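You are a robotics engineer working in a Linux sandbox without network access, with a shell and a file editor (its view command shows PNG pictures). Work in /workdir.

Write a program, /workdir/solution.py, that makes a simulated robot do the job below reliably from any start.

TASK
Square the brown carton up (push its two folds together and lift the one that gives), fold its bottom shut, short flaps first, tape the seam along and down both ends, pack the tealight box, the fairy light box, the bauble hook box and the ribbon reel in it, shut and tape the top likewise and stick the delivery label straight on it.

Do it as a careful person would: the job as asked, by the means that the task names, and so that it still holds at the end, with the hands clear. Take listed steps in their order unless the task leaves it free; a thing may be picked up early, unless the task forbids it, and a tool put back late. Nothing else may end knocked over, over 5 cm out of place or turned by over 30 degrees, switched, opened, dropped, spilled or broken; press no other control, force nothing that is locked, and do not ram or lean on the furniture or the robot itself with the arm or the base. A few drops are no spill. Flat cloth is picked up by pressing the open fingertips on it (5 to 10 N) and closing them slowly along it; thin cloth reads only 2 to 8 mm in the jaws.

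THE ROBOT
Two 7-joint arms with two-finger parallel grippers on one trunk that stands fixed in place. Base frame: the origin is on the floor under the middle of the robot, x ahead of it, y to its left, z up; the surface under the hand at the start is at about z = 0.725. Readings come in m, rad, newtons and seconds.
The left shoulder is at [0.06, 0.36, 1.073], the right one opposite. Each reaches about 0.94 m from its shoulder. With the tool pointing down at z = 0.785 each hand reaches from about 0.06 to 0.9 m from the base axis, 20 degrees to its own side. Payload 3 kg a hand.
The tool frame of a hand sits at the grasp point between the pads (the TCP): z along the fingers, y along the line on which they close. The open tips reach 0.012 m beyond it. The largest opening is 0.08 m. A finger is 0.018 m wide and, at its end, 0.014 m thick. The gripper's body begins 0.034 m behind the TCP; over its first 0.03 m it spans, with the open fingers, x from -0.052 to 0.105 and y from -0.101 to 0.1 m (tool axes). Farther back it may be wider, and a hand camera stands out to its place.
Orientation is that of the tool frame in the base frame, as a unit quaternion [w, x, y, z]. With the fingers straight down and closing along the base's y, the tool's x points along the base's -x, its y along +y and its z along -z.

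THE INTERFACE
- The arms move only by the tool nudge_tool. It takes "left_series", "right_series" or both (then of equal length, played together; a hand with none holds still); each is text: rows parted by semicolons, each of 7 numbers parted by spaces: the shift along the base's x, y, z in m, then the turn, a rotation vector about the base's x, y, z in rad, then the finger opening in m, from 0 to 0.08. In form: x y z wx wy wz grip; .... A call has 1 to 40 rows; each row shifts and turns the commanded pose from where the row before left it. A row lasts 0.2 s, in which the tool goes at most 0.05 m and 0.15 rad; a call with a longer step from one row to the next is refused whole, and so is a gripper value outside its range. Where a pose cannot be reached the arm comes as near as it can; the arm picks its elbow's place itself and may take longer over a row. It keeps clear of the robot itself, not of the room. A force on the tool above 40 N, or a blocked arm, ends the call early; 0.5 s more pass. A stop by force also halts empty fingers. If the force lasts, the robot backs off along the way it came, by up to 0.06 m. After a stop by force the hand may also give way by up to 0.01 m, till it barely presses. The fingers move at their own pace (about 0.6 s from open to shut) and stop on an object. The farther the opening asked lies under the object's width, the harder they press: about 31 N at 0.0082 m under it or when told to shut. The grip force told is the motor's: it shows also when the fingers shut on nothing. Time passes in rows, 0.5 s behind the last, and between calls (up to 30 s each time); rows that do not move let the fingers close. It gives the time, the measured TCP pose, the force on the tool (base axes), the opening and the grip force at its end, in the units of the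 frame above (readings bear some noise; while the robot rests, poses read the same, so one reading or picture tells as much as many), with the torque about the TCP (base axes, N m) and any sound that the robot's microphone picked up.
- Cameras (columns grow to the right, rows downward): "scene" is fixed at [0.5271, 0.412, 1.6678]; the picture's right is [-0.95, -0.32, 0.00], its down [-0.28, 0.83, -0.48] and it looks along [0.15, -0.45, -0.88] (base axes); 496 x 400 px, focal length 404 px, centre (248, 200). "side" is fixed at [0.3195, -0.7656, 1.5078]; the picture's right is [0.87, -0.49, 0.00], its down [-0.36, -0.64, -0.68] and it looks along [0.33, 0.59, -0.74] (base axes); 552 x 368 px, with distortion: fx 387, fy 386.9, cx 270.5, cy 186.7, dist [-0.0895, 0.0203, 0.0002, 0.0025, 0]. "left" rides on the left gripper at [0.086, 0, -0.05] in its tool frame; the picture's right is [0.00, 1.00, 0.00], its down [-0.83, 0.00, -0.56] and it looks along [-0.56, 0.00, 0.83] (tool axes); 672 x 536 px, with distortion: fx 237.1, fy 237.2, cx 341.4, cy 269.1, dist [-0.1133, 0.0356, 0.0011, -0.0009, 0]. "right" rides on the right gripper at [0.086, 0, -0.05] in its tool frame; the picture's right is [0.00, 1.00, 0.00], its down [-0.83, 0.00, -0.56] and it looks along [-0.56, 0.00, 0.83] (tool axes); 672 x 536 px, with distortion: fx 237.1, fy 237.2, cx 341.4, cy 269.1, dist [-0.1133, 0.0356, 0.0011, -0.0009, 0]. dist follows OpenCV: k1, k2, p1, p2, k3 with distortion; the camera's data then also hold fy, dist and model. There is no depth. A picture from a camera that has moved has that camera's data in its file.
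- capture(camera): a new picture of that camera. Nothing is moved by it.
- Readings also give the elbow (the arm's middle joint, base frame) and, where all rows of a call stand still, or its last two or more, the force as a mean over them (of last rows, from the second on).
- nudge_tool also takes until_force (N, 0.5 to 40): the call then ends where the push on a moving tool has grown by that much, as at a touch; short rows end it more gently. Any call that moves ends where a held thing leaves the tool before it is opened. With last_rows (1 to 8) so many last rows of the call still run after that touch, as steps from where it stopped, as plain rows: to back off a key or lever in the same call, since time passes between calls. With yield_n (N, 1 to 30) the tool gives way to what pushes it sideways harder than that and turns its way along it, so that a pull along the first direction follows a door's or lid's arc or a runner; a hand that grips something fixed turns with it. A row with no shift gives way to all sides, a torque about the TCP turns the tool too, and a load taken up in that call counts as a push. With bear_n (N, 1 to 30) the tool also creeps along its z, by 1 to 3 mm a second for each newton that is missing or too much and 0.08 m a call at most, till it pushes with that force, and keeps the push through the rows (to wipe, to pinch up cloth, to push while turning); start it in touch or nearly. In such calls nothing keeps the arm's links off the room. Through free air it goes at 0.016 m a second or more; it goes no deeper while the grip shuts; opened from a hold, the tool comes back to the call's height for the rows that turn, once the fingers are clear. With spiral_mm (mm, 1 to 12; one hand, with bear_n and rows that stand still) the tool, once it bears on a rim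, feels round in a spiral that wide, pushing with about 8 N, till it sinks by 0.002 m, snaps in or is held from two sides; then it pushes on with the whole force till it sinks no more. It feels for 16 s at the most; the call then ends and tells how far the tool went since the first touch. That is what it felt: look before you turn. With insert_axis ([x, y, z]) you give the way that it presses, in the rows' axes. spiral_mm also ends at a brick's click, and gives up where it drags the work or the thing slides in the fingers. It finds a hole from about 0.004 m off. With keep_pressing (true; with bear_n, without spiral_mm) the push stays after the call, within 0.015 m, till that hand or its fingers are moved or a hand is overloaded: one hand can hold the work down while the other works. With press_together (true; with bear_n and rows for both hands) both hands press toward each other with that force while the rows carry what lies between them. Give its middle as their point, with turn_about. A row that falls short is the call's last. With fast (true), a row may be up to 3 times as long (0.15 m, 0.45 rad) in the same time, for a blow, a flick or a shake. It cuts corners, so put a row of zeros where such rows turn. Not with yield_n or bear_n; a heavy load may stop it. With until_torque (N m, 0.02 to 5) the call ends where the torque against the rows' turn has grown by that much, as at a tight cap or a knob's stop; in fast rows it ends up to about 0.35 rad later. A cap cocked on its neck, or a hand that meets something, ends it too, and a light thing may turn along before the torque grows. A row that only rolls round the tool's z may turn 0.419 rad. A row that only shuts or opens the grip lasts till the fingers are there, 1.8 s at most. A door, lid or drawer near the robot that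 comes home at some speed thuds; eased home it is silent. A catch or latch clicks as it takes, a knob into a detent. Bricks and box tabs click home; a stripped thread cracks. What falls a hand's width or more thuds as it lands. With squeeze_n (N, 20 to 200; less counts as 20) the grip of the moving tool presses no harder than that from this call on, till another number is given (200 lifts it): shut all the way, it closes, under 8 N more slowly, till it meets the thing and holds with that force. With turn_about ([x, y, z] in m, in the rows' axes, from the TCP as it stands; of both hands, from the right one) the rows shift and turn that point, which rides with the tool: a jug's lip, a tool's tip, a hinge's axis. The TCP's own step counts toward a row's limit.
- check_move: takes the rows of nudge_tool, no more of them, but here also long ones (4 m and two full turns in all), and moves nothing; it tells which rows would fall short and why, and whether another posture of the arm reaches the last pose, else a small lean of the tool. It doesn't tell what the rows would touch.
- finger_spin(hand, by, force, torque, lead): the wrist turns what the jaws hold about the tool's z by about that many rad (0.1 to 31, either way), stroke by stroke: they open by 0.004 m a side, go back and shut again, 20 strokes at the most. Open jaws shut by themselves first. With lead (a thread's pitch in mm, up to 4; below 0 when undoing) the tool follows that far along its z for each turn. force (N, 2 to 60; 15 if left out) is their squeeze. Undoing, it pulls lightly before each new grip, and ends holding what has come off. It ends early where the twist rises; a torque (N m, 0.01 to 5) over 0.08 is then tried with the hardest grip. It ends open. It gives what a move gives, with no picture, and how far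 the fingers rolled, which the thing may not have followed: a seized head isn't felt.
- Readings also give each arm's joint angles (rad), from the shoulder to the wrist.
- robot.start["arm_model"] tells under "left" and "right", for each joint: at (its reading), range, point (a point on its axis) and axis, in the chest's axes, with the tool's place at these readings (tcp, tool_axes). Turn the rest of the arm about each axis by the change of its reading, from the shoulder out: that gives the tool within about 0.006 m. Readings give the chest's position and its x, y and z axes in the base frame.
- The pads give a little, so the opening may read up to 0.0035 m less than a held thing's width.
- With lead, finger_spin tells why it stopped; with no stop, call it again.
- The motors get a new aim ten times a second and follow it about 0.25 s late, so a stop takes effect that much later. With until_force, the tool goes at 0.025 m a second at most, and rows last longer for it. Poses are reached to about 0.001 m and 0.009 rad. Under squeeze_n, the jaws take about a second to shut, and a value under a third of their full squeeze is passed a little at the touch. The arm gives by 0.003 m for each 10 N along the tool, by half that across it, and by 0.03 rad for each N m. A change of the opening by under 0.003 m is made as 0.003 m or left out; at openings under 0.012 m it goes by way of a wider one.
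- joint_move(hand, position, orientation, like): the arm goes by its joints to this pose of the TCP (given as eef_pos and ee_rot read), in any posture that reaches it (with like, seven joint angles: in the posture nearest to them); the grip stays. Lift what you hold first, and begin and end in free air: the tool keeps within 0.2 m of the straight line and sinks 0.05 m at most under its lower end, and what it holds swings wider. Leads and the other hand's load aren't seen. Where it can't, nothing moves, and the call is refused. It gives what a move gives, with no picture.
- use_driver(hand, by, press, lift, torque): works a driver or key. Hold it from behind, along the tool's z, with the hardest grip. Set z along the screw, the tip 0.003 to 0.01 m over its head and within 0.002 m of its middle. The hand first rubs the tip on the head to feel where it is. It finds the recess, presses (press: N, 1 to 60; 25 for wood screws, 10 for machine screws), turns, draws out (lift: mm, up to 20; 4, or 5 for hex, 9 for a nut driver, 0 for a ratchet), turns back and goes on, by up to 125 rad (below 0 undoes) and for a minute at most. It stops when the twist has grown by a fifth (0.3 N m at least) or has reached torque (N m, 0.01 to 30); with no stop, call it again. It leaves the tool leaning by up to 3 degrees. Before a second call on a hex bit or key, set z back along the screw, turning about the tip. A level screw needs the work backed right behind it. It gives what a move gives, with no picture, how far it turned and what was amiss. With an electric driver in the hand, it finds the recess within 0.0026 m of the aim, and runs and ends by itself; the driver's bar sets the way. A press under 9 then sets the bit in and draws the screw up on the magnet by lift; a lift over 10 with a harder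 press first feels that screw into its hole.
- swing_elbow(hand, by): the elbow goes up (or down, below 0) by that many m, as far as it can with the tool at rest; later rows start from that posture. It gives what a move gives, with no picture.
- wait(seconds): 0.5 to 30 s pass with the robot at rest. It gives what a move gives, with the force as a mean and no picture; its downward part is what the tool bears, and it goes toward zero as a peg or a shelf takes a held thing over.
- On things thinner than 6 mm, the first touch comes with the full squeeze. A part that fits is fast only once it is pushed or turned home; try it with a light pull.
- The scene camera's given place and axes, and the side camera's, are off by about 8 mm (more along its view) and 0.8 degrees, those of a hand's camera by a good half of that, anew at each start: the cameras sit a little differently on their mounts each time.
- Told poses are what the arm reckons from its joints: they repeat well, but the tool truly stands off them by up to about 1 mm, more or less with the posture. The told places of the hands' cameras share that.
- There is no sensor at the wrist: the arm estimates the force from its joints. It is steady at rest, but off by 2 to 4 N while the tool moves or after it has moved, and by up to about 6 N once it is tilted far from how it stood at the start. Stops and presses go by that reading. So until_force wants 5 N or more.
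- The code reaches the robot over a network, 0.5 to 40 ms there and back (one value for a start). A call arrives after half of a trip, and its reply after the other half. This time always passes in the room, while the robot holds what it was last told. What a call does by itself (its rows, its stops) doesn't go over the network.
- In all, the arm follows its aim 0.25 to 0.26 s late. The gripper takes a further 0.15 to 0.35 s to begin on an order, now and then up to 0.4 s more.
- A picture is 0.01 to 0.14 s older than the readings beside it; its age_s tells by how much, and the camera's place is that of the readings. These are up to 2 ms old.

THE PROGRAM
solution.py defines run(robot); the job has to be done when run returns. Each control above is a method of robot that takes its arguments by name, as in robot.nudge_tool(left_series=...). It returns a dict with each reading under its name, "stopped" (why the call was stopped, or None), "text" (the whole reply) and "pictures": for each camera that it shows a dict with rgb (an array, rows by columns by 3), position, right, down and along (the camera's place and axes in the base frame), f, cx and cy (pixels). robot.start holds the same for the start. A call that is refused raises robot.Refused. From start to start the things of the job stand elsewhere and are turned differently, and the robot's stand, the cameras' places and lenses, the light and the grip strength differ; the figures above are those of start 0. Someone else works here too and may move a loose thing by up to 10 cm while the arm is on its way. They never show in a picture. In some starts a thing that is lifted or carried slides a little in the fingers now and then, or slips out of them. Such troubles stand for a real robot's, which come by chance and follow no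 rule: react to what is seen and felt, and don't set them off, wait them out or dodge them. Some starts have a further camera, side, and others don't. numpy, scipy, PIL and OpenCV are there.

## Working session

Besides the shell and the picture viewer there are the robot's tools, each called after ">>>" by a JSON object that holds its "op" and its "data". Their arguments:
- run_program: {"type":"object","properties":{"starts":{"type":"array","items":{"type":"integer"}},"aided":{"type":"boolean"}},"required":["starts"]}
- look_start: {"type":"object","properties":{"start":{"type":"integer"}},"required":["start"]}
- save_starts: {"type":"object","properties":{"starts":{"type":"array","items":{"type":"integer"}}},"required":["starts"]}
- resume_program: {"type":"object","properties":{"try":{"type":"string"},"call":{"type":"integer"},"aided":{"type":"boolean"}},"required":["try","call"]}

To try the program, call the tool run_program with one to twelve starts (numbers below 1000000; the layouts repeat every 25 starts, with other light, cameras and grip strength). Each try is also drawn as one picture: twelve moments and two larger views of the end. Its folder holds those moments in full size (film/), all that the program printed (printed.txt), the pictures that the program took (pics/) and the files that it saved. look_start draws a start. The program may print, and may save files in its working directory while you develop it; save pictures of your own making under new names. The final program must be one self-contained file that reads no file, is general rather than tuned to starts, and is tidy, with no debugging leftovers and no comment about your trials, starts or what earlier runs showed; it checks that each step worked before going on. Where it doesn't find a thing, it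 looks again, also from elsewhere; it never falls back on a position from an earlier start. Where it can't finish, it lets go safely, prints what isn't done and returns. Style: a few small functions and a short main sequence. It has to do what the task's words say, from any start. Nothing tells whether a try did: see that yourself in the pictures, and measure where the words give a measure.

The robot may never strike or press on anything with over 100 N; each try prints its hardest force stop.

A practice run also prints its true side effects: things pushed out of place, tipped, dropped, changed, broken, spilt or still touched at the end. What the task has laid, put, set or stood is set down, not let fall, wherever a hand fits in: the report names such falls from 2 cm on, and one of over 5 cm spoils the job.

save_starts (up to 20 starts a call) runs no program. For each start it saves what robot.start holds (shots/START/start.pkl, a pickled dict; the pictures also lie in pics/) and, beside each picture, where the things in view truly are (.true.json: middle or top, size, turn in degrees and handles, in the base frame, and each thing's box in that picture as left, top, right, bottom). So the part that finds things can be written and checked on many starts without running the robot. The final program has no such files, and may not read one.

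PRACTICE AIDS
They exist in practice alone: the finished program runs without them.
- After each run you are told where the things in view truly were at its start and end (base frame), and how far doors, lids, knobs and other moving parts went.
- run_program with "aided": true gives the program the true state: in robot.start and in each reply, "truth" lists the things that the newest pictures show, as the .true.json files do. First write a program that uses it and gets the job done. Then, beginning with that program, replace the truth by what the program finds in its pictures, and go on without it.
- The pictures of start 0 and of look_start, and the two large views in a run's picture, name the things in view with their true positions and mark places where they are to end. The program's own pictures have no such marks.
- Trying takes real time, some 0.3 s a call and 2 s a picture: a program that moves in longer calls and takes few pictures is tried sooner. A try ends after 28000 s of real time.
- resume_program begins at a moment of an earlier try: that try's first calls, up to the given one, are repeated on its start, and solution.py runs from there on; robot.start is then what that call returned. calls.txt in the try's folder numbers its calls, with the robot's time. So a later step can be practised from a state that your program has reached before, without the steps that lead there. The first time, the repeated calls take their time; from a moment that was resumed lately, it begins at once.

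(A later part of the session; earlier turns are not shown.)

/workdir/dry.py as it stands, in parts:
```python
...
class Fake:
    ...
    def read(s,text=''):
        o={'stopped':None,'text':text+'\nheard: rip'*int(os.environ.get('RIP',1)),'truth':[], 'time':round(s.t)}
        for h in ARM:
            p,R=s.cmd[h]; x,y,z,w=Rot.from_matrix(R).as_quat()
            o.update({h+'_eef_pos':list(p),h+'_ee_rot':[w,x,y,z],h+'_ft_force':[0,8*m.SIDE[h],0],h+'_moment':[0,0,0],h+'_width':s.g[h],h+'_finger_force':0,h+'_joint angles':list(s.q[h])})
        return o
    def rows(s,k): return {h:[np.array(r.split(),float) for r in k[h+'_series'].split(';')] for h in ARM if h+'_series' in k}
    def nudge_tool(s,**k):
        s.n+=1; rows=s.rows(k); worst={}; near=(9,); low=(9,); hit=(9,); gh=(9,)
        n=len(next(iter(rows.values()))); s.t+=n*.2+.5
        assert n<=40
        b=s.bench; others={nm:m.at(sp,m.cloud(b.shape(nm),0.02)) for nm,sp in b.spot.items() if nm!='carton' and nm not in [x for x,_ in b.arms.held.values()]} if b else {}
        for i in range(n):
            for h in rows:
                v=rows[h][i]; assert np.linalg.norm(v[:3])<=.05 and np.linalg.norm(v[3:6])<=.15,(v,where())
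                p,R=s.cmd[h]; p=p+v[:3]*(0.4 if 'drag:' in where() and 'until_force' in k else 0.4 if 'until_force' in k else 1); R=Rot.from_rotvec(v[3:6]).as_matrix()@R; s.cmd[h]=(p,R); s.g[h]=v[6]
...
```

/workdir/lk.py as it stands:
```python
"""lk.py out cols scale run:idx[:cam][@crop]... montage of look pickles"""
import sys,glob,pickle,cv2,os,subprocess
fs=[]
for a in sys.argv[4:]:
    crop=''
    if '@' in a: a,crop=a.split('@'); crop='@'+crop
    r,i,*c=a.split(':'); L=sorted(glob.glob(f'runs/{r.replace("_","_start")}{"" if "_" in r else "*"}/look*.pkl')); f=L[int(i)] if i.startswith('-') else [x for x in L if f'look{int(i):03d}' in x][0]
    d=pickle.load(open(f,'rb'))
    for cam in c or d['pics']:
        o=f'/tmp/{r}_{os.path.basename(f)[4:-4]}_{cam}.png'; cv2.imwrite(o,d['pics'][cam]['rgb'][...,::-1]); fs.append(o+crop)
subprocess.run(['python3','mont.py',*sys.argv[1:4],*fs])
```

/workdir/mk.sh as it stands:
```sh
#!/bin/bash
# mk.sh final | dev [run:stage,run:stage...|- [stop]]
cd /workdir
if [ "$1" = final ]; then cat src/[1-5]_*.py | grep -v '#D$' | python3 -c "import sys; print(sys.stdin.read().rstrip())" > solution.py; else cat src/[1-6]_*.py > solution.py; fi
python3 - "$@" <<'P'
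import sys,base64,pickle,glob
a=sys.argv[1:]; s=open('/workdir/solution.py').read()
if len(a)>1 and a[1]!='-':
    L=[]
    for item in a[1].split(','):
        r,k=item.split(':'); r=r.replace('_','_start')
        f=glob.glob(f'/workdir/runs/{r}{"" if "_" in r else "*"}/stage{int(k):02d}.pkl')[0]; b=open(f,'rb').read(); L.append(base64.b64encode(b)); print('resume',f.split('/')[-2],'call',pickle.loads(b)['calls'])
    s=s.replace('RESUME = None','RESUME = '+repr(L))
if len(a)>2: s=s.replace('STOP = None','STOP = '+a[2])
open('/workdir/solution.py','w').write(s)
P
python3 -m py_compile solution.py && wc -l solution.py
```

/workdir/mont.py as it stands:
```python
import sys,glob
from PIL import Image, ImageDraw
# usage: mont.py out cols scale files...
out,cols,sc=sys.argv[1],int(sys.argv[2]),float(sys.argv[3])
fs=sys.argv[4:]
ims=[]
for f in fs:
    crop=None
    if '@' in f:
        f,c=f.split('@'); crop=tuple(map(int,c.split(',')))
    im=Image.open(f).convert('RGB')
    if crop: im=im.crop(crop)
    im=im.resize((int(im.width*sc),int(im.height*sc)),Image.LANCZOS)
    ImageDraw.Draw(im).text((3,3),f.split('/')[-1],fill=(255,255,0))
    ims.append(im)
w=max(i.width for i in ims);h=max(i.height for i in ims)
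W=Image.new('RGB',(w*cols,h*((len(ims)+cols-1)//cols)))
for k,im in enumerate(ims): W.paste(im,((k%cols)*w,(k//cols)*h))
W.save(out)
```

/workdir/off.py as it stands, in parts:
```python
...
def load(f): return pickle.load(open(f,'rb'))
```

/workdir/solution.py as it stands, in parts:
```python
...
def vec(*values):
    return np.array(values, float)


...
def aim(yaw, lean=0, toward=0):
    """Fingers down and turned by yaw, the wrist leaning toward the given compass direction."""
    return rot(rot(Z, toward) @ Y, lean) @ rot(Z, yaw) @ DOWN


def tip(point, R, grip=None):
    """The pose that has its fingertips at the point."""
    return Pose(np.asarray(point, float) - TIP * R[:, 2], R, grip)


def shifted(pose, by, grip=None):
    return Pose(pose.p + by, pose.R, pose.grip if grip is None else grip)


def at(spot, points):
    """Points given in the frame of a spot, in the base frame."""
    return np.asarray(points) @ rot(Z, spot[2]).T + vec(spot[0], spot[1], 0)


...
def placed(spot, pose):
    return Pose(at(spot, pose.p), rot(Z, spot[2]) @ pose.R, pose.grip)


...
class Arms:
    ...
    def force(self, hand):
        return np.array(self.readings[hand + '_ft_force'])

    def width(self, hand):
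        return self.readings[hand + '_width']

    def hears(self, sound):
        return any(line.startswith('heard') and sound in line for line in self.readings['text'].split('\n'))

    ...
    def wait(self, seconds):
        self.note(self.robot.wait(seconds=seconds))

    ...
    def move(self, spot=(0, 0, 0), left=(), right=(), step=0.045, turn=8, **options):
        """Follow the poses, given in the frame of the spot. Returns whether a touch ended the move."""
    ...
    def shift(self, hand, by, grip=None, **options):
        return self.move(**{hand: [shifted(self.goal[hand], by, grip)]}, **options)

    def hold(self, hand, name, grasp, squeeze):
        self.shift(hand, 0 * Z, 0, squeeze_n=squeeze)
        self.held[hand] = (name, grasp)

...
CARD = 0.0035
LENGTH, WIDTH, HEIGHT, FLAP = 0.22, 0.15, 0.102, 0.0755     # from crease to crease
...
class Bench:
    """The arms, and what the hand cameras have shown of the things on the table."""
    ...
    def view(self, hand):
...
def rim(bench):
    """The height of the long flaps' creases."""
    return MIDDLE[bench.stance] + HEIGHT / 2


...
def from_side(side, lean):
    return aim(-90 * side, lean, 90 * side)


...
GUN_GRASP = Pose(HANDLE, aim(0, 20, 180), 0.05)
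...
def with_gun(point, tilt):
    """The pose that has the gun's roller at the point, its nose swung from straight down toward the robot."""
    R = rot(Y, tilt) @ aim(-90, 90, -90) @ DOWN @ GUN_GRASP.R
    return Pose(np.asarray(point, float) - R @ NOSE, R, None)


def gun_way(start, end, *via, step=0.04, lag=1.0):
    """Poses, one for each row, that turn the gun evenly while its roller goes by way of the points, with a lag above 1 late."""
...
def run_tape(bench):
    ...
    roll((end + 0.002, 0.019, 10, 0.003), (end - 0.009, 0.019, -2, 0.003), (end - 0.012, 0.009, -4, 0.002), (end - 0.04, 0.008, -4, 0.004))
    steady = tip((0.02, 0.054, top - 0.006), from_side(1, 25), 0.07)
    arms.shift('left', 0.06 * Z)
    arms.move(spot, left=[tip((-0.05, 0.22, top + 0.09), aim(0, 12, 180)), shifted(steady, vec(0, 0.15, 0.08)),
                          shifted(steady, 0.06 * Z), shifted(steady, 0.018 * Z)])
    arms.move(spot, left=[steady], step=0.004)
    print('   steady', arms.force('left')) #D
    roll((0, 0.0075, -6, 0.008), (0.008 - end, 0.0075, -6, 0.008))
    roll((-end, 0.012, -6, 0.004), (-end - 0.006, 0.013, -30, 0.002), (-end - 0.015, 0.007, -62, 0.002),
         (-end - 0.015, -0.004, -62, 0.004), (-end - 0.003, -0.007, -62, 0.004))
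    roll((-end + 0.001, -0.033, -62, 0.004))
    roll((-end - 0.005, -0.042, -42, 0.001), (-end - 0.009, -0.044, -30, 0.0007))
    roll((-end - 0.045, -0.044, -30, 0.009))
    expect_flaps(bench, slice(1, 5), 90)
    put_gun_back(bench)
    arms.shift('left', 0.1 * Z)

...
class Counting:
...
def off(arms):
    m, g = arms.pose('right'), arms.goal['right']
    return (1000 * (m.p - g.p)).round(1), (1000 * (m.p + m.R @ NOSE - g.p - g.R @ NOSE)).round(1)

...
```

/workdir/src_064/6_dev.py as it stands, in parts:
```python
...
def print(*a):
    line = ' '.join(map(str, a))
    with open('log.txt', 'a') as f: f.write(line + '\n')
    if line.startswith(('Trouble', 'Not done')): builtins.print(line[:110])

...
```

```bash
cd /workdir; for t in 62 74 82 90; do cat src/[1-5]_*.py | sed "s/, -62, 0.00/, -$t, 0.00/g" > solution.py; echo "== $t"; RIP=1 TAPE="0 0 0" python3 dry.py 9 9 2>&1 | head -8|cut -c1-200;  RIP=1 TAPE="-0.02 0.02 4" python3 dry.py 9 9 2>&1 | head -4|cut -c1-200; done; sed -n 75,130p src/2_shapes.py; sed -n 200,260p runs/064_start134/calls.txt | tr '\n' ';' | sed 's/nudge_tool/n/g'
```

```text
== 62
home [0. 0. 0.] 0.027
start 9 done 70 calls 182 s
home [0. 0. 0.] 0.027
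start 9 done 70 calls 182 s
home [0. 0. 0.] 0.027
start 9 done 84 calls 226 s
home [0. 0. 0.] 0.027
start 9 done 84 calls 226 s
== 74
home [0. 0. 0.] 0.027
!! tape:1317/run_tape:1280/roll:1261 right short 0.002 at [ 0.354 -0.104  0.921] [ 0.85 -0.04 -0.47  3.01  2.4   1.34 -1.21]
start 9 done 70 calls 182 s
home [0. 0. 0.] 0.027
!! tape:1317/run_tape:1280/roll:1261 right short 0.002 at [ 0.354 -0.104  0.921] [ 0.85 -0.04 -0.47  3.01  2.4   1.34 -1.21]
start 9 done 70 calls 182 s
home [0. 0. 0.] 0.027
!! tape:1317/run_tape:1280/roll:1261 right short 0.002 at [ 0.354 -0.104  0.921] [ 0.85 -0.04 -0.47  3.01  2.4   1.34 -1.21]
start 9 done 84 calls 227 s
home [0. 0. 0.] 0.027
== 82
home [0. 0. 0.] 0.027
!! tape:1317/run_tape:1286/put_gun_back:1227 right short 0.070 at [ 0.684 -0.504  0.884] [ 2.69 -0.72 -2.82  1.55  2.83 -0.55 -3.23]
!! tape:1317/run_tape:1286/put_gun_back:1228 right short 0.052 at [ 0.684 -0.504  0.858] [ 2.68 -0.78 -2.81  1.5   2.83 -0.55 -3.24]
!! tape:1317/run_tape:1286/put_gun_back:1229 right short 0.002 at [ 0.684 -0.504  0.774] [ 2.67 -1.   -2.79  1.31  2.83 -0.55 -3.32]
!! tape:1317/run_tape:1286/put_gun_back:1232 right short 0.033 at [ 0.684 -0.504  0.904] [ 2.59 -0.7  -2.71  1.53  2.83 -0.55 -3.26]
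!! tape:1318/is_taped:1295/inspect_carton:878/approach:855 right short 0.178 at [ 0.6   -0.348  1.093] [ 1.89 -0.47 -1.56  2.15  2.3  -0.55 -3.62]
!! tape:1318/is_taped:1299 right short 0.200 at [ 0.706 -0.254  1.059] [ 2.53 -0.51 -2.    2.09  1.61 -0.55 -3.62]
!! tape:1317/run_tape:1280/roll:1261 right short 0.002 at [ 0.352 -0.106  0.915] [ 0.03  0.01  0.34  3.01  2.38  1.4  -1.26]
home [0. 0. 0.] 0.027
!! tape:1317/run_tape:1286/put_gun_back:1227 right short 0.070 at [ 0.684 -0.504  0.884] [ 2.69 -0.72 -2.82  1.55  2.83 -0.55 -3.23]
!! tape:1317/run_tape:1286/put_gun_back:1228 right short 0.052 at [ 0.684 -0.504  0.858] [ 2.68 -0.78 -2.81  1.5   2.83 -0.55 -3.24]
!! tape:1317/run_tape:1286/put_gun_back:1229 right short 0.002 at [ 0.684 -0.504  0.774] [ 2.67 -1.   -2.79  1.31  2.83 -0.55 -3.32]
== 90
home [0. 0. 0.] 0.027
!! tape:1317/run_tape:1286/put_gun_back:1227 right short 0.070 at [ 0.684 -0.504  0.884] [ 2.69 -0.72 -2.82  1.55  2.83 -0.55 -3.23]
!! tape:1317/run_tape:1286/put_gun_back:1228 right short 0.052 at [ 0.684 -0.504  0.858] [ 2.68 -0.78 -2.81  1.5   2.83 -0.55 -3.24]
!! tape:1317/run_tape:1286/put_gun_back:1229 right short 0.002 at [ 0.684 -0.504  0.774] [ 2.67 -1.   -2.79  1.31  2.83 -0.55 -3.32]
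!! tape:1317/run_tape:1286/put_gun_back:1232 right short 0.033 at [ 0.684 -0.504  0.904] [ 2.59 -0.7  -2.71  1.53  2.83 -0.55 -3.26]
!! tape:1318/is_taped:1295/inspect_carton:878/approach:855 right short 0.178 at [ 0.6   -0.348  1.093] [ 1.89 -0.47 -1.56  2.15  2.3  -0.55 -3.62]
!! tape:1318/is_taped:1299 right short 0.200 at [ 0.706 -0.254  1.059] [ 2.53 -0.51 -2.    2.09  1.61 -0.55 -3.62]
!! gun (0.005, 'handtable', 6, 7) tape:1317/run_tape:1282/roll:1261
home [0. 0. 0.] 0.027
!! tape:1317/run_tape:1286/put_gun_back:1227 right short 0.070 at [ 0.684 -0.504  0.884] [ 2.69 -0.72 -2.82  1.55  2.83 -0.55 -3.23]
!! tape:1317/run_tape:1286/put_gun_back:1228 right short 0.052 at [ 0.684 -0.504  0.858] [ 2.68 -0.78 -2.81  1.5   2.83 -0.55 -3.24]
!! tape:1317/run_tape:1286/put_gun_back:1229 right short 0.002 at [ 0.684 -0.504  0.774] [ 2.67 -1.   -2.79  1.31  2.83 -0.55 -3.32]

def good_size(name, lie):
    """A box that has fallen over lies on its side, and the reel upside down."""
    length, width, height = GOODS[name]
    return (length, height, width) if lie and length != width else GOODS[name]


def good_shape(length, width, height):
    if length == width:
        return [drum(0, 0, width / 2, (TABLE, TABLE + height))]
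    return [block((-length / 2, length / 2), (-width / 2, width / 2), (TABLE, TABLE + height))]


def in_lie(lie, points):
    """Where points of the gun as it lies hub up are in another lie."""
    turn, height = LIES[lie]
    return (points - HANDLE * Z) @ turn.T + (TABLE + height) * Z


def gun_shape(lie):
    """Its roll, its handle, its roller with the tape that runs there, and the rest of its nose."""
    tape = (TABLE + 0.005, TABLE + 0.053)
    parts = [drum(0, 0, 0.0528, tape), block((-0.1874, -0.0644), (-0.0364, -0.0144), (TABLE + 0.014, TABLE + 0.044)),
             np.array([[(-0.01, -0.052, z), (0.106, -0.072, z), (0.116, -0.06, z), (0.105, -0.048, z)] for z in tape]),
             block((0.07, 0.117), (-0.072, -0.018), (TABLE, TABLE + 0.058))]
    return [in_lie(lie, prism) for prism in parts]


def gun_plate(lie):
    """The outer face of the side plate on which the gun's parts are mounted."""
    corners = [(-0.075, -0.041), (-0.075, 0.014), (0.051, 0.014), (0.103, -0.061), (0.097, -0.069)]
    return in_lie(lie, np.array([[(x, y, TABLE + 0.001) for x, y in corners]]))


def label_shape():
    return [block((-LABEL[0] / 2, LABEL[0] / 2), (-LABEL[1] / 2, LABEL[1] / 2), (FEEDER - 0.0002, FEEDER))]


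def feeder_shape():
    return [*label_shape(), block((-0.035, 0.085), (-0.06, 0.06), (TABLE, FEEDER + 0.002))]


def cloud(shape, spacing=0.012):
    """Points all over the shape's side faces and its two ends."""
    points = []
    for prism in shape:
        axis = prism.mean(axis=1, keepdims=True).repeat(prism.shape[1], axis=1)
        for inner, outer in ((prism[0], prism[1]), (axis[0], prism[0]), (axis[1], prism[1])):
            for a, b, c, d in zip(inner, outer, np.roll(inner, 1, 0), np.roll(outer, 1, 0)):
                u = np.linspace(0, 1, 2 + int(np.linalg.norm(b - a) / spacing))[:, None, None]
                v = np.linspace(0, 1, 2 + int(np.linalg.norm(d - b) / spacing))[None, :, None]
                points.append(((a + u * (b - a)) * (1 - v) + (c + u * (d - c)) * v).reshape(-1, 3))
    return np.unique(np.concatenate(points).round(3), axis=0)


def bounds(shape):
200 476.1 s n;201 477.7 s n;202 478.6 s n;203 479.7 s n;204 481.0 s n;205 482.5 s n;206 483.6 s n;207 484.9 s n;208 485.0 s capture;209 487.4 s n;210 491.4 s n;211 491.5 s capture;212 492.6 s n;213 495.3 s n;214 497.1 s n;215 498.9 s n;216 498.9 s capture;217 500.9 s n;218 500.9 s capture;219 501.9 s n;220 503.1 s n;221 504.7 s n;222 505.7 s n;223 511.4 s n;224 513.0 s n;225 513.9 s n;226 516.8 s n;227 522.3 s n;228 523.4 s n;229 529.0 s n;230 530.5 s n;231 535.9 s n;232 540.4 s n;233 542.3 s n;234 546.4 s n;235 548.5 s n;236 552.5 s n;237 553.9 s n;238 555.4 s n;239 556.5 s n;240 557.9 s n;241 558.0 s capture;242 559.9 s n;243 564.0 s n;244 564.0 s capture;245 564.0 s capture;246 564.4 s capture;247 564.4 s capture;248 568.1 s n;249 568.1 s capture;250 571.9 s n;251 575.8 s n;252 575.8 s capture;253 579.7 s n;254 581.2 s wait;255 584.9 s n;256 586.6 s n;257 586.6 s capture;258 586.7 s capture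;259 589.8 s n;260 589.8 s capture;
```

```bash
cd /workdir; python3 - <<'E'
import pickle,glob
for f in sorted(glob.glob('runs/064_start134/look*.pkl'))[25:85]:
    d=pickle.load(open(f,'rb')); print(f.split('/')[-1],d['call'],list(d['pics']),end=' | ')
E
python3 lk.py /tmp/a.png 2 1.2 064_154:39 064_154:40
```

```text
look026_inspect_carton_approach.pkl 89 ['left'] | look027_inspect_carton_approach.pkl 90 ['right'] | look028_fold_long_flaps_approach.pkl 92 ['left'] | look029_fold_long_flaps_approach.pkl 93 ['right'] | look030_inspect_carton_approach.pkl 105 ['left'] | look031_inspect_carton_approach.pkl 106 ['right'] | look032_press_flaps_approach.pkl 109 ['left'] | look033_close_in_approach.pkl 114 ['right'] | look034_close_in_stays.pkl 116 ['right'] | look035_survey.pkl 132 ['left'] | look036_survey.pkl 133 ['right'] | look037_survey.pkl 135 ['left'] | look038_survey.pkl 136 ['right'] | look039_survey.pkl 138 ['left'] | look040_survey.pkl 139 ['right'] | look041_survey.pkl 141 ['left'] | look042_survey.pkl 142 ['right'] | look043_drag_approach.pkl 146 ['right'] | look044_tidy_up_survey.pkl 154 ['left'] | look045_tidy_up_survey.pkl 155 ['right'] | look046_tidy_up_survey.pkl 157 ['left'] | look047_tidy_up_survey.pkl 158 ['right'] | look048_tidy_up_survey.pkl 160 ['left'] | look049_tidy_up_survey.pkl 161 ['right'] | look050_tidy_up_survey.pkl 163 ['left'] | look051_tidy_up_survey.pkl 164 ['right'] | look052_close_in_approach.pkl 168 ['right'] | look053_close_in_stays.pkl 170 ['right'] | look054_tidy_up_survey.pkl 182 ['left'] | look055_tidy_up_survey.pkl 183 ['right'] | look056_tidy_up_survey.pkl 185 ['left'] | look057_tidy_up_survey.pkl 186 ['right'] | look058_tidy_up_survey.pkl 188 ['left'] | look059_tidy_up_survey.pkl 189 ['right'] | look060_tidy_up_survey.pkl 191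 ['left'] | look061_tidy_up_survey.pkl 192 ['right'] | look062_close_in_approach.pkl 196 ['right'] | look063_close_in_stays.pkl 198 ['right'] | look064_tidy_up_put_gun_back.pkl 208 ['right'] | look065_press_flaps_approach.pkl 211 ['left'] | look066_close_in_approach.pkl 216 ['right'] | look067_close_in_stays.pkl 218 ['right'] | look068_run_tape_put_gun_back.pkl 241 ['right'] | look069_inspect_carton_approach.pkl 244 ['left'] | look070_inspect_carton_approach.pkl 245 ['right'] | look071_tape_is_taped.pkl 246 ['left'] | look072_tape_is_taped.pkl 247 ['right'] | look073_tape_is_taped.pkl 249 ['left'] | look074_tape_is_taped.pkl 252 ['right'] | look075_survey.pkl 257 ['left'] | look076_survey.pkl 258 ['right'] | look077_survey.pkl 260 ['left'] | look078_survey.pkl 261 ['right'] | look079_survey.pkl 263 ['left'] | look080_survey.pkl 264 ['right'] | look081_survey.pkl 266 ['left'] | look082_survey.pkl 267 ['right'] | look083_inspect_carton_approach.pkl 269 ['left'] | look084_inspect_carton_approach.pkl 270 ['right'] | look085_tape_is_taped.pkl 271 ['left'] | 
```

View /tmp/a.png

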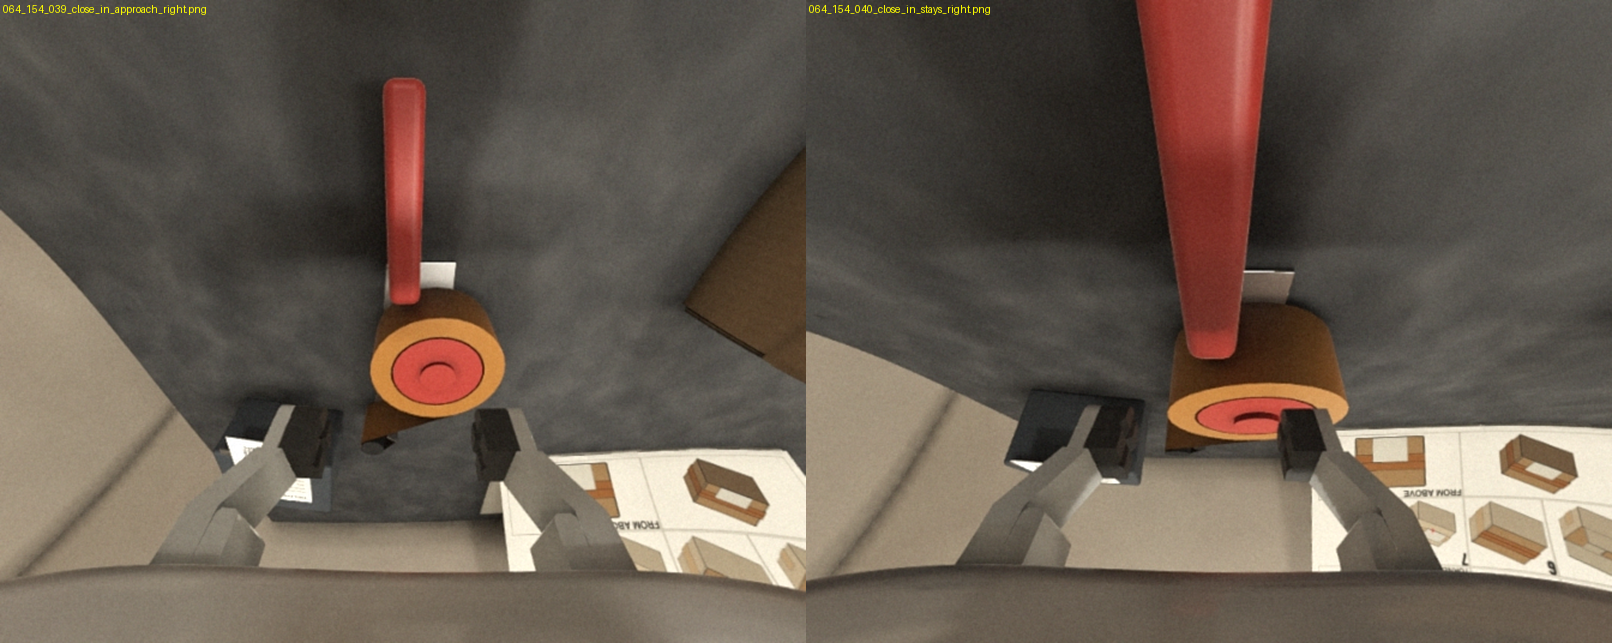

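```bash
cd /workdir; cat > dev/x_wall.py <<'E'

def run(robot):
    np.set_printoptions(suppress=True, linewidth=200)
    robot = Counting(robot)
    robot.start = robot.wait(seconds=0.5)
    bench = robot.bench = Bench(robot); arms = bench.arms
    st = pickle.loads(base64.b64decode(STATE)); st.pop('held'); st.pop('lost'); bench.__dict__.update(st)
    arms.goal['left'] = shifted(arms.goal['left'], -0.006 * Z, arms.width('left')); arms.goal['right'] = arms.goal['right']._replace(grip=0.05)
    g = bench.spot['tape gun']
    arms.move(g, right=[shifted(GUN_GRASP, 0.01 * Z)], step=0.03)
    arms.move(g, right=[GUN_GRASP], step=0.004)
    arms.hold('right', 'tape gun', GUN_GRASP, 200)
    arms.shift('right', 0.03 * Z, step=0.015)
    print('   gun', arms.width('right'), arms.readings['right_finger_force'], off(arms))
    trial(bench)

def trial(bench):
    arms, spot = bench.arms, bench.spot['carton']
    top, end = rim(bench) + CARD / 2, LENGTH / 2 + CARD
    def roll(*keys, first=()):
        way = [arms.goal['right'], *first]
        for x, z, tilt, step in keys:
            way += gun_way(way[-1], placed(spot, with_gun((x, 0, top + z), tilt)), step=step)
        arms.move(right=way[1:], step=0.049, turn=30)
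        x, z, t, _ = keys[-1]
        print(f'   in {1000*(end+.012-abs(x)):5.1f} z {1000*z:5.1f} t {t} n {len(way)-1}', arms.force('right'), arms.readings['right_moment'][1], arms.width('right'), off(arms)[1], 'q', np.round(arms.readings['right_joint angles'][3:6], 2), arms.heard); arms.heard = ''
        return arms.hears('rip')
    beside = gun_way(arms.goal['right'], placed(spot, with_gun((end + 0.035, -0.12, top - 0.04), -5)), at(spot, (end + 0.04, -0.26, top - 0.04)), lag=1.5)
    roll((end + 0.032, -0.047, 6, 0.04), (end + 0.018, -0.047, 10, 0.008), first=beside)
    far = lambda i, z, t, s=0.004: (end + 0.012 - i, z + 0.35 * max(i - 0.004, 0), t, s)
    for t, release in ((10, False), (1, False), (10, True)):
        print('far', t, release)
        roll((end + 0.03, -0.05, t, 0.02), far(0, -0.05, t, 0.008))
        i = 0.006
        for z in (-0.05, -0.031, -0.012):
            if release and z > -0.05:
                roll(far(0.001, z - 0.019, t, 0.008), far(0.001, z, t, 0.005)); i = 0.008
            while not roll(far(i, z, t)) and i < 0.029: i += 0.003
        if not release: roll((end + 0.03, -0.012, t, 0.008), (end + 0.03, -0.05, t, 0.02))
    roll(far(i, 0.002, 10))
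    roll((end + 0.002, 0.019, 10, 0.003), (end - 0.009, 0.019, -2, 0.003), (end - 0.012, 0.009, -4, 0.002), (end - 0.04, 0.008, -4, 0.004))
    steady = tip((0.02, 0.054, top - 0.006), from_side(1, 25), 0.07)
    arms.shift('left', 0.06 * Z)
    arms.move(spot, left=[tip((-0.05, 0.22, top + 0.09), aim(0, 12, 180)), shifted(steady, vec(0, 0.15, 0.08)), shifted(steady, 0.06 * Z), shifted(steady, 0.018 * Z)])
    arms.move(spot, left=[steady], step=0.004)
    print('   steady', arms.force('left'))
    roll((0, 0.0075, -6, 0.008), (0.008 - end, 0.0075, -6, 0.008))
    roll((-end, 0.012, -6, 0.004), (-end - 0.006, 0.013, -30, 0.002))
    roll((-end - 0.015, 0.007, -62, 0.002), (-end - 0.015, -0.004, -62, 0.004))
    near = lambda i, z, t, s=0.004: (-end - 0.012 + i, z + 1.2 * max(i - 0.003, 0), t, s)
    for t in (-62, -70, -62):
        print('near', t)
        roll((-end - 0.017, -0.008, t, 0.008))
        i = 0.003
        for z in (-0.008, -0.028, -0.047):
            while not roll(near(i, z, t)) and i < 0.017: i += 0.003
        roll((-end - 0.017, -0.04, t, 0.004))
        bench.view('right')
E
python3 - <<'E'
import pickle,base64,glob,subprocess
subprocess.run('./mk.sh dev',shell=True)
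d=pickle.load(open(glob.glob('runs/064_start134/look067*')[0],'rb'))
print(d['state'].keys(), d['state']['spot'], d['state']['form'])
open('dev/state134.py','w').write('\nSTATE = '+repr(base64.b64encode(pickle.dumps(d['state'])))+'\n')
E
cat dev/state134.py dev/x_wall.py >> solution.py; python3 -m py_compile solution.py
```

```text
1914 solution.py
dict_keys(['mounts', 'grey', 'stance', 'form', 'lie', 'spot', 'stowed', 'home', 'lost', 'held']) {'carton': array([ 0.64454429, -0.11912837, -6.63787041]), 'tape gun': array([ 0.75999537, -0.47221856,  4.95608225]), 'label': array([ 0.80003567, -0.64525131, -0.70538333]), 'tealight box': array([ 0.59637354,  0.23350143, -1.8904733 ]), 'fairy light box': array([  0.79329726,   0.20828294, -32.24943408]), 'ribbon reel': array([ 0.60151792,  0.14139496, 19.5       ]), 'bauble hook box': array([ 0.68717388,  0.1525406 , 36.13244278])} [6.25827538e-02 8.90000000e+01 8.90000000e+01 4.91957135e+01
 4.86456164e+01]
```

>>> {"op": "resume_program", "data": {"try": "064_start134", "call": 218, "aided": true}}

```text
start 134: the program ran to its end; ended at 625 s after 100 calls; force stops 0; side effects: order carton front bottom is still touched; order gun is still touched; picture: runs/065_start134/film.png
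truly, at the start (base frame, m): brown carton middle [0.701, -0.12, 0.727], turned -90.0 degrees; tealight box middle [0.596, 0.233, 0.743], turned -2.0 degrees; brown carton inside top [0.656, -0.12, 0.803], turned -90.0 degrees; fairy light box middle [0.793, 0.208, 0.745], turned -32.0 degrees; bauble hook box middle [0.687, 0.152, 0.737], turned -144.0 degrees; ribbon reel middle [0.883, -0.035, 0.74], turned -20.0 degrees; delivery label middle [0.801, -0.645, 0.8], turned -90.0 degrees; brown carton back bottom flap middle [0.612, -0.27, 0.736], turned to 0.0 degrees (shut 90.0, open 0.0); brown carton right bottom flap middle [0.616, -0.305, 0.729], turned to -0.0 degrees (shut 90.0, open 0.0); brown carton back wall middle [0.701, -0.27, 0.736], turned to 178.0 degrees (shut 90.0, open 0.0); brown carton right wall middle [0.701, -0.305, 0.729], turned to 2.0 degrees (shut 90.0, open 0.0); brown carton front bottom flap middle [0.612, -0.12, 0.727], turned to 0.0 degrees (shut 90.0, open 0.0); brown carton left bottom flap middle [0.616, -0.085, 0.733], turned to 0.0 degrees (shut 90.0, open 0.0); brown carton back top flap middle [0.79, -0.27, 0.736], turned to 0.0 degrees (shut 90.0, open 0.0); brown carton left wall middle [0.701, -0.085, 0.733], turned to 2.0 degrees (shut 90.0, open 0.0); red tape gun middle [0.725, -0.483, 0.754], turned 5.0 degrees
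truly, at the end (base frame, m): brown carton middle [0.556, -0.028, 0.851], turned 176.0 degrees; tealight box middle [0.596, 0.233, 0.743], turned -2.0 degrees; brown carton inside top [0.55, -0.104, 0.896], turned 176.0 degrees; fairy light box middle [0.793, 0.208, 0.745], turned -32.0 degrees; bauble hook box middle [0.687, 0.152, 0.737], turned -144.0 degrees; ribbon reel middle [0.601, 0.141, 0.74], turned -4.0 degrees; delivery label middle [0.801, -0.645, 0.8], turned -90.0 degrees; brown carton left bottom flap middle [0.621, -0.108, 0.898], turned to 90.0 degrees (shut 90.0, open 0.0); brown carton left wall middle [0.658, -0.113, 0.851], turned to 87.4 degrees (shut 90.0, open 0.0); red tape gun middle [0.439, -0.112, 0.988], turned -20.0 degrees; brown carton front bottom flap middle [0.553, -0.066, 0.902], turned to 90.3 degrees (shut 90.0, open 0.0); brown carton right bottom flap middle [0.473, -0.1, 0.898], turned to 90.0 degrees (shut 90.0, open 0.0); brown carton right wall middle [0.435, -0.095, 0.851], turned to 87.4 degrees (shut 90.0, open 0.0); brown carton back bottom flap middle [0.541, -0.142, 0.902], turned to 90.2 degrees (shut 90.0, open 0.0); brown carton left top flap middle [0.658, -0.113, 0.766], turned to 0.0 degrees (shut 90.0, open 0.0); brown carton back wall middle [0.538, -0.18, 0.851], turned to 92.6 degrees (shut 90.0, open 0.0)
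truly, parts that move: brown carton back bottom flap turns from 90 (shut) to 0 (open) degrees: 0 at the start, -99.1 to 90.3 on the way, 90.2 at the end; brown carton right bottom flap turns from 90 (shut) to 0 (open) degrees: -0 at the start, -0 to 104.6 on the way, 90 at the end; brown carton back wall turns from 90 (shut) to 0 (open) degrees: 178 at the start, 45 to 178 on the way, 92.6 at the end; brown carton right wall turns from 90 (shut) to 0 (open) degrees: 2 at the start, 2 to 135 on the way, 87.4 at the end; brown carton front bottom flap turns from 90 (shut) to 0 (open) degrees: 0 at the start, -99.4 to 90.3 on the way, 90.3 at the end; brown carton left bottom flap turns from 90 (shut) to 0 (open) degrees: 0 at the start, 0 to 103.2 on the way, 90 at the end; brown carton back top flap turns from 90 (shut) to 0 (open) degrees: 0 at the start, -1.1 to 2.2 on the way, 0.7 at the end; brown carton left wall turns from 90 (shut) to 0 (open) degrees: 2 at the start, 2 to 135 on the way, 87.4 at the end
```

```bash
cd /workdir; cat runs/065_start134/log.txt
```

```text
   gun 0.022 19.8 (array([0.6, 0.2, 0.5]), array([ 0.5, -0.5, -0.7]))
   in  -6.0 z -47.0 t 10 n 26 [ 2.6 -0.2 -5.3] 0.35 0.022 [1.7 1.3 0.1] q [1.04 1.03 1.23] 
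far 10 False
   in   0.0 z -50.0 t 10 n 4 [ 3.6  0.2 -5.2] 0.36 0.022 [1.1 0.3 0.5] q [1.09 1.04 1.22] 
   in   6.0 z -49.3 t 10 n 2 [ 6.2  2.6 -6.2] -0.06 0.022 [ 4.1 -0.   0.5] q [1.14 1.05 1.2 ] 
   in   9.0 z -48.2 t 10 n 1 [ 5.  -1.  -7.9] -0.34 0.022 [ 5.7 -0.1 -0.7] q [1.16 1.06 1.2 ] 
   in  12.0 z -47.2 t 10 n 1 [ 7.8  0.3 -7.5] -0.33 0.0224 [ 5.6  0.1 -1.3] q [1.19 1.06 1.19] 
   in  15.0 z -46.2 t 10 n 1 [ 5.6  0.  -6.5] -0.44 0.0226 [ 6.4  0.2 -0.8] q [1.21 1.07 1.18] 
   in  18.0 z -45.1 t 10 n 1 [ 4.6  1.  -7. ] -0.56 0.0228 [ 6.4 -0.4 -1. ] q [1.23 1.07 1.18] heard: rip
   in  18.0 z -26.1 t 10 n 5 [ 4.9  0.  -6.9] -0.55 0.023 [ 5.3 -1.  -1.8] q [1.22 1.07 1.19] 
   in  21.0 z -25.1 t 10 n 1 [ 4.9  2.7 -6.2] -0.63 0.0232 [ 6.6 -0.8 -0.8] q [1.24 1.07 1.19] 
   in  24.0 z -24.0 t 10 n 1 [ 5.8 -0.2 -6.2] -0.6 0.0236 [ 6.4 -0.3 -1. ] q [1.26 1.08 1.18] heard: rip
   in  24.0 z  -5.0 t 10 n 5 [ 3.5  1.  -7.5] -0.66 0.0236 [ 6.3 -1.1 -1.2] q [1.25 1.07 1.2 ] 
   in  27.0 z  -4.0 t 10 n 1 [ 6.8 -1.4 -4.3] -0.59 0.024 [ 6.6 -0.1 -0.9] q [1.26 1.08 1.2 ] heard: rip
   in -18.0 z -50.0 t 10 n 8 [ 1.8  2.1 -4.6] 0.22 0.022 [1.5 0.4 0.5] q [0.93 1.01 1.26] heard: snap
far 1 False
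   in   0.0 z -50.0 t 1 n 5 [ 1.5  0.5 -4.7] 0.22 0.022 [ 1.1 -0.4  0.4] q [1.35 1.1  1.1 ] 
   in   6.0 z -49.3 t 1 n 2 [ 3.8  0.6 -4.6] -0.1 0.022 [ 4.4 -0.2  0.5] q [1.38 1.12 1.09] 
   in   9.0 z -48.2 t 1 n 1 [ 5.3  0.6 -6.8] -0.4 0.022 [ 5.7 -0.9 -0.2] q [1.4  1.12 1.09] 
   in  12.0 z -47.2 t 1 n 1 [ 6.9  0.5 -5.4] -0.35 0.0224 [ 6.3 -0.7 -0.3] q [1.42 1.13 1.08] 
   in  15.0 z -46.2 t 1 n 1 [ 6.2 -0.2 -6.8] -0.37 0.0224 [ 6.2 -1.2  0. ] q [1.43 1.13 1.08] 
   in  18.0 z -45.1 t 1 n 1 [ 8.4  1.  -6.7] -0.3 0.0228 [ 6.8 -1.  -0.1] q [1.45 1.14 1.08] 
   in  21.0 z -44.1 t 1 n 1 [ 7.7  1.9 -5.6] -0.3 0.0232 [ 6.6 -1.1 -0.6] q [1.47 1.14 1.08] heard: rip
   in  21.0 z -25.1 t 1 n 5 [ 4.5  1.4 -7. ] -0.28 0.0232 [ 5.9 -1.2 -0.5] q [1.46 1.13 1.09] 
   in  24.0 z -24.0 t 1 n 1 [ 5.1  0.9 -7. ] -0.52 0.0236 [ 6.8 -0.9 -0.2] q [1.47 1.14 1.09] 
   in  27.0 z -23.0 t 1 n 1 [ 6.2  0.2 -7.2] -0.54 0.0238 [ 6.7 -1.  -0. ] q [1.49 1.15 1.08] heard: rip
   in  27.0 z  -4.0 t 1 n 5 [ 5.6 -0.5 -5.4] -0.37 0.0238 [ 5.5 -1.  -0.1] q [1.48 1.14 1.1 ] 
   in  30.0 z  -2.9 t 1 n 1 [ 6.3  0.7 -5.7] -0.52 0.024 [ 7.  -1.2 -0.4] q [1.49 1.15 1.09] heard: rip
   in -18.0 z -50.0 t 1 n 9 [ 2.3 -0.1 -3. ] 0.28 0.022 [ 1.4 -0.6  0.8] q [1.24 1.07 1.12] heard: snap
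far 10 True
   in   0.0 z -50.0 t 10 n 5 [ 1.6 -0.3 -6.6] 0.16 0.022 [1.7 0.9 0.8] q [1.09 1.03 1.22] 
   in   6.0 z -49.3 t 10 n 2 [ 4.5 -1.6 -4.6] -0.18 0.022 [ 4.9 -0.4  0.4] q [1.14 1.04 1.2 ] 
   in   9.0 z -48.2 t 10 n 1 [ 6.2  0.8 -6.6] -0.37 0.022 [ 5.9 -0.4 -1. ] q [1.16 1.05 1.19] 
   in  12.0 z -47.2 t 10 n 1 [ 6.   1.1 -4.6] -0.4 0.0224 [ 6.3  0.3 -1. ] q [1.18 1.05 1.19] 
   in  15.0 z -46.2 t 10 n 1 [ 5.2  1.2 -6.5] -0.44 0.0226 [7.  0.2 0.1] q [1.2  1.06 1.18] 
   in  18.0 z -45.1 t 10 n 1 [ 7.1  0.2 -6. ] -0.37 0.023 [ 6.2 -0.3 -0.9] q [1.23 1.06 1.18] 
   in  21.0 z -44.1 t 10 n 1 [ 6.2 -0.2 -7.7] -0.42 0.0232 [ 6.4 -0.4 -0.8] q [1.25 1.07 1.18] 
   in  24.0 z -43.0 t 10 n 1 [ 6.4  0.2 -5.7] -0.46 0.0236 [ 7.1 -0.4 -1. ] q [1.26 1.07 1.17] 
   in  27.0 z -42.0 t 10 n 1 [ 5.2  0.2 -5.6] -0.53 0.024 [ 6.7 -0.  -0.9] q [1.28 1.08 1.17] 
   in  30.0 z -40.9 t 10 n 1 [ 6.1 -0.7 -5.8] -0.54 0.0244 [ 7.2 -0.3 -1.1] q [1.3  1.08 1.16] 
   in   1.0 z -31.0 t 10 n 8 [ 4.5  0.  -4.6] 0.26 0.022 [1.1 0.4 1. ] q [1.09 1.03 1.23] 
   in   8.0 z -29.6 t 10 n 2 [ 6.3  0.7 -6.9] -0.47 0.022 [ 5.3 -0.8  0.3] q [1.15 1.04 1.21] 
   in  11.0 z -28.6 t 10 n 1 [ 5.7  0.7 -6.4] -0.54 0.0224 [ 6.1 -0.5  0.2] q [1.17 1.04 1.2 ] 
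   in  14.0 z -27.5 t 10 n 1 [ 4.6  2.  -6.3] -0.65 0.0226 [ 5.9 -0.5 -0.6] q [1.19 1.05 1.2 ] 
   in  17.0 z -26.5 t 10 n 1 [ 6.  -0.5 -4.9] -0.53 0.023 [ 5.9  0.  -0.1] q [1.21 1.06 1.19] 
   in  20.0 z -25.4 t 10 n 1 [ 5.7  0.3 -6.2] -0.49 0.0232 [ 6.  -0.6  0.3] q [1.23 1.06 1.19] 
   in  23.0 z -24.4 t 10 n 1 [ 6.3 -0.3 -4.3] -0.51 0.0236 [ 6.3 -0.8  0.4] q [1.25 1.06 1.19] 
   in  26.0 z -23.3 t 10 n 1 [ 6.6 -0.5 -5.8] -0.48 0.0238 [ 6.7 -0.9 -0.3] q [1.27 1.07 1.18] heard: rip
   in   1.0 z -12.0 t 10 n 8 [ 1.6  1.3 -6.1] 0.11 0.022 [1.1 0.5 0.4] q [1.08 1.02 1.24] 
   in   8.0 z -10.6 t 10 n 2 [ 6.5  1.4 -6.7] -0.34 0.022 [ 6.  -0.9 -0.1] q [1.13 1.03 1.22] 
   in  11.0 z  -9.6 t 10 n 1 [ 7.3  0.9 -6.1] -0.39 0.0224 [ 5.9 -0.6  0.1] q [1.16 1.04 1.21] 
   in  14.0 z  -8.5 t 10 n 1 [ 6.5  0.8 -6.6] -0.49 0.0226 [ 6.4 -0.3 -0.2] q [1.18 1.04 1.21] 
   in  17.0 z  -7.5 t 10 n 1 [ 5.3  1.7 -7.2] -0.55 0.0228 [ 6.3 -0.4 -0.1] q [1.2  1.05 1.21] 
   in  20.0 z  -6.4 t 10 n 1 [ 5.3  0.1 -5.4] -0.54 0.0232 [6.1 0.1 0.1] q [1.22 1.06 1.2 ] 
   in  23.0 z  -5.4 t 10 n 1 [ 5.4 -0.8 -6.2] -0.5 0.0236 [6.1 0.1 0.1] q [1.24 1.06 1.2 ] 
   in  26.0 z  -4.3 t 10 n 1 [ 7.6 -0.2 -4.9] -0.37 0.0238 [ 6.6 -0.8  0.4] q [1.26 1.06 1.19] 
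   in  29.0 z  -3.3 t 10 n 1 [ 6.3  1.4 -5.3] -0.5 0.0242 [ 6.6 -0.5 -0.9] q [1.28 1.07 1.19] 
   in  32.0 z  -2.2 t 10 n 1 [ 7.1  1.1 -6.1] -0.43 0.0246 [ 6.4 -0.8 -0.2] q [1.3  1.07 1.19] 
   in  32.0 z  11.8 t 10 n 4 [ 6.3  0.2 -6.6] -0.51 0.0246 [ 5.8 -1.3 -0.6] q [1.28 1.07 1.2 ] 
   in  52.0 z   8.0 t -4 n 26 [ 7.6 -1.7 -5. ] -0.63 0.0264 [ 5.7 -0.6 -0.5] q [1.68 1.23 1.05] heard: rip, rip
   steady [-3.2  1.3 24.2]
   in  20.0 z   7.5 t -6 n 24 [5.5 0.2 4.1] -1.09 0.0348 [11.3 -1.6  4.3] q [2.34 1.55 1.1 ] heard: snap
   in   6.0 z  13.0 t -30 n 7 [1.7 0.2 1.3] -0.05 0.0252 [1.2 0.8 1.5] q [2.66 1.85 1.08] 
   in  -3.0 z  -4.0 t -62 n 9 [1.2 0.  1.3] -0.75 0.0246 [1.4 0.4 1.5] q [3.   2.39 1.16] 
near -62
   in  -5.0 z  -8.0 t -62 n 1 [2.7 1.5 1.2] -0.81 0.0252 [1.1 0.6 1.2] q [3.   2.4  1.16] 
   in   3.0 z  -8.0 t -62 n 2 [-0.6  1.9  0.8] -0.65 0.0252 [0.7 0.4 0.9] q [2.98 2.38 1.16] 
   in   6.0 z  -4.4 t -62 n 2 [ 0.6  0.1 -2.2] -0.26 0.025 [ 0.3 -0.  -1. ] q [2.97 2.37 1.16] 
   in   9.0 z  -0.8 t -62 n 2 [-1.1  0.8 -2. ] -0.2 0.0244 [ 0.3  0.  -0.3] q [2.96 2.36 1.16] 
   in  12.0 z   2.8 t -62 n 2 [ 0.  -1.1 -2.9] -0.16 0.024 [1.3 0.4 0.3] q [2.96 2.35 1.16] 
   in  15.0 z   6.4 t -62 n 2 [ 1.   0.  -3.5] -0.1 0.0236 [ 1.  -0.1  0.7] q [2.95 2.34 1.16] 
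   in  18.0 z  10.0 t -62 n 2 [-1.1  0.9 -2.9] -0.15 0.0232 [1.3 0.6 0.7] q [2.94 2.33 1.15] 
   in  18.0 z -10.0 t -62 n 6 [-0.1  2.3  3.7] -0.6 0.025 [3.1 0.5 3.3] q [2.94 2.35 1.18] 
   in  18.0 z -29.0 t -62 n 5 [1.2 2.1 1.7] -0.84 0.0272 [2.9 0.9 4.4] q [2.94 2.37 1.19] 
   in  -5.0 z -40.0 t -62 n 7 [ 3.  -1.3  0.5] -0.99 0.0288 [3.2 0.1 4.1] q [2.99 2.44 1.21] 
near -70
   in  -5.0 z  -8.0 t -70 n 5 [ 1.7  0.7 -3.3] -0.33 0.0248 [ 0.2  0.7 -0.5] q [3.03 2.49 1.17] 
   in   3.0 z  -8.0 t -70 n 2 [-0.3 -0.9 -3.5] -0.27 0.0246 [1.  0.3 1. ] q [3.01 2.46 1.18] 
   in   6.0 z  -4.4 t -70 n 2 [-0.1  2.1 -2. ] -0.19 0.0244 [0.9 1.2 0.6] q [3.   2.45 1.17] 
   in   9.0 z  -0.8 t -70 n 2 [-0.7  1.2 -2.6] -0.32 0.0238 [1.2 0.2 0.7] q [3.   2.44 1.16] 
   in  12.0 z   2.8 t -70 n 2 [ 0.3 -0.1 -2.9] -0.29 0.0234 [1.4 0.4 0.9] q [2.99 2.43 1.15] 
   in  15.0 z   6.4 t -70 n 2 [ 1.3  2.1 -2.4] -0.12 0.0232 [1.  0.1 0.9] q [2.99 2.42 1.15] 
   in  18.0 z  10.0 t -70 n 2 [ 0.2 -0.1 -5. ] -0.3 0.0228 [0.8 0.4 0.2] q [2.98 2.41 1.14] 
   in  18.0 z -10.0 t -70 n 6 [0.3 1.4 2.4] -0.65 0.0244 [2.9 0.5 4.2] q [2.97 2.42 1.18] 
   in  18.0 z -29.0 t -70 n 5 [2.6 2.8 0.6] -0.64 0.0264 [3.  0.3 4.1] q [2.96 2.42 1.22] 
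   in  -5.0 z -40.0 t -70 n 7 [ 0.   0.7 -0.9] -0.93 0.0276 [3.2 0.2 4.8] q [3.02 2.49 1.24] 
near -62
   in  -5.0 z  -8.0 t -62 n 4 [ 1.4  2.2 -3.9] -0.38 0.025 [2.1 0.6 2.5] q [2.99 2.37 1.08] 
   in   3.0 z  -8.0 t -62 n 2 [ 1.4 -0.7 -1. ] -0.47 0.025 [2.  0.2 2.3] q [2.96 2.35 1.08] 
   in   6.0 z  -4.4 t -62 n 2 [ 1.6  0.5 -4.1] -0.27 0.025 [ 0.5  0.7 -0.3] q [2.96 2.34 1.08] 
   in   9.0 z  -0.8 t -62 n 2 [ 1.3 -0.4 -2.2] -0.32 0.0244 [1.5 0.6 0.6] q [2.95 2.33 1.07] 
   in  12.0 z   2.8 t -62 n 2 [ 0.   0.6 -3. ] -0.26 0.024 [1.4 0.4 0.6] q [2.94 2.32 1.07] 
   in  15.0 z   6.4 t -62 n 2 [-0.6 -0.4 -4. ] -0.23 0.0236 [1.6 0.5 1.1] q [2.93 2.3  1.06] 
   in  18.0 z  10.0 t -62 n 2 [ 0.3  1.2 -2.4] -0.18 0.0232 [1.3 0.6 0.4] q [2.93 2.29 1.06] 
   in  18.0 z -10.0 t -62 n 6 [-1.1  0.4  1.7] -0.6 0.025 [3.5 0.2 3.7] q [2.92 2.32 1.09] 
   in  18.0 z -29.0 t -62 n 5 [1.3 0.1 1.8] -0.77 0.0272 [3.6 0.3 4.2] q [2.92 2.34 1.12] 
   in  -5.0 z -40.0 t -62 n 7 [2.1 1.2 3.4] -0.7 0.0284 [ 3.3 -0.   4.4] q [2.98 2.4  1.14] 
```

```bash
cd /workdir; python3 - <<'E'
s=open('dev/x_wall.py').read()
a=s.index("    for t, release in"); b=s.index("    roll((end + 0.002, 0.019")
s=s[:a]+'''    bench.view('right')
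    for t, i, step, down in ((10, 0.016, 0.02, 0), (10, 0.016, 0.009, 0), (10, 0.016, 0.0045, 0), (10, 0.016, 0.009, 0.008), (0, 0.016, 0.009, 0), (10, 0.024, 0.03, 0)):
        print('far', t, i, step, down)
        roll((end + 0.03, -0.05, t, 0.02), far(0, -0.05, t, 0.008))
        for z in (-0.05, -0.031, -0.012):
            x1, z1, _, _ = far(i, z - down / 2, t)
            roll(far(0, z + down / 2, t, 0.007), (x1, z1, t, step), (x1 - 0.0001, z1, t, step), far(0, z, t, 0.01))
        bench.view('right')
        if i < 0.02: roll((end + 0.03, -0.012, t, 0.008))
    roll(far(0.001, 0.005, 10), (end + 0.008, 0.016, 10, 0.004))
'''+s[b:]
a=s.index("    for t in (-62, -70, -62)")
s=s[:a]+'''    for t, i, step in ((-62, 0.012, 0.007), (-69, 0.012, 0.007), (-62, 0.012, 0.02), (-69, 0.009, 0.02)):
        print('near', t, i, step)
        roll((-end - 0.013, -0.008, t, 0.008))
        for z in (-0.008, -0.028, -0.047):
            x1, z1, _, _ = near(i, z, t)
            roll(near(0, z, t, 0.007), (x1, z1, t, step), (x1 + 0.0001, z1, t, step))
            roll(near(0, z, t, 0.01))
        bench.view('right')
'''
open('dev/x_wall.py','w').write(s)
E
./mk.sh dev; cat dev/state134.py dev/x_wall.py >> solution.py; python3 -m py_compile solution.py
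```

```text
1914 solution.py
```

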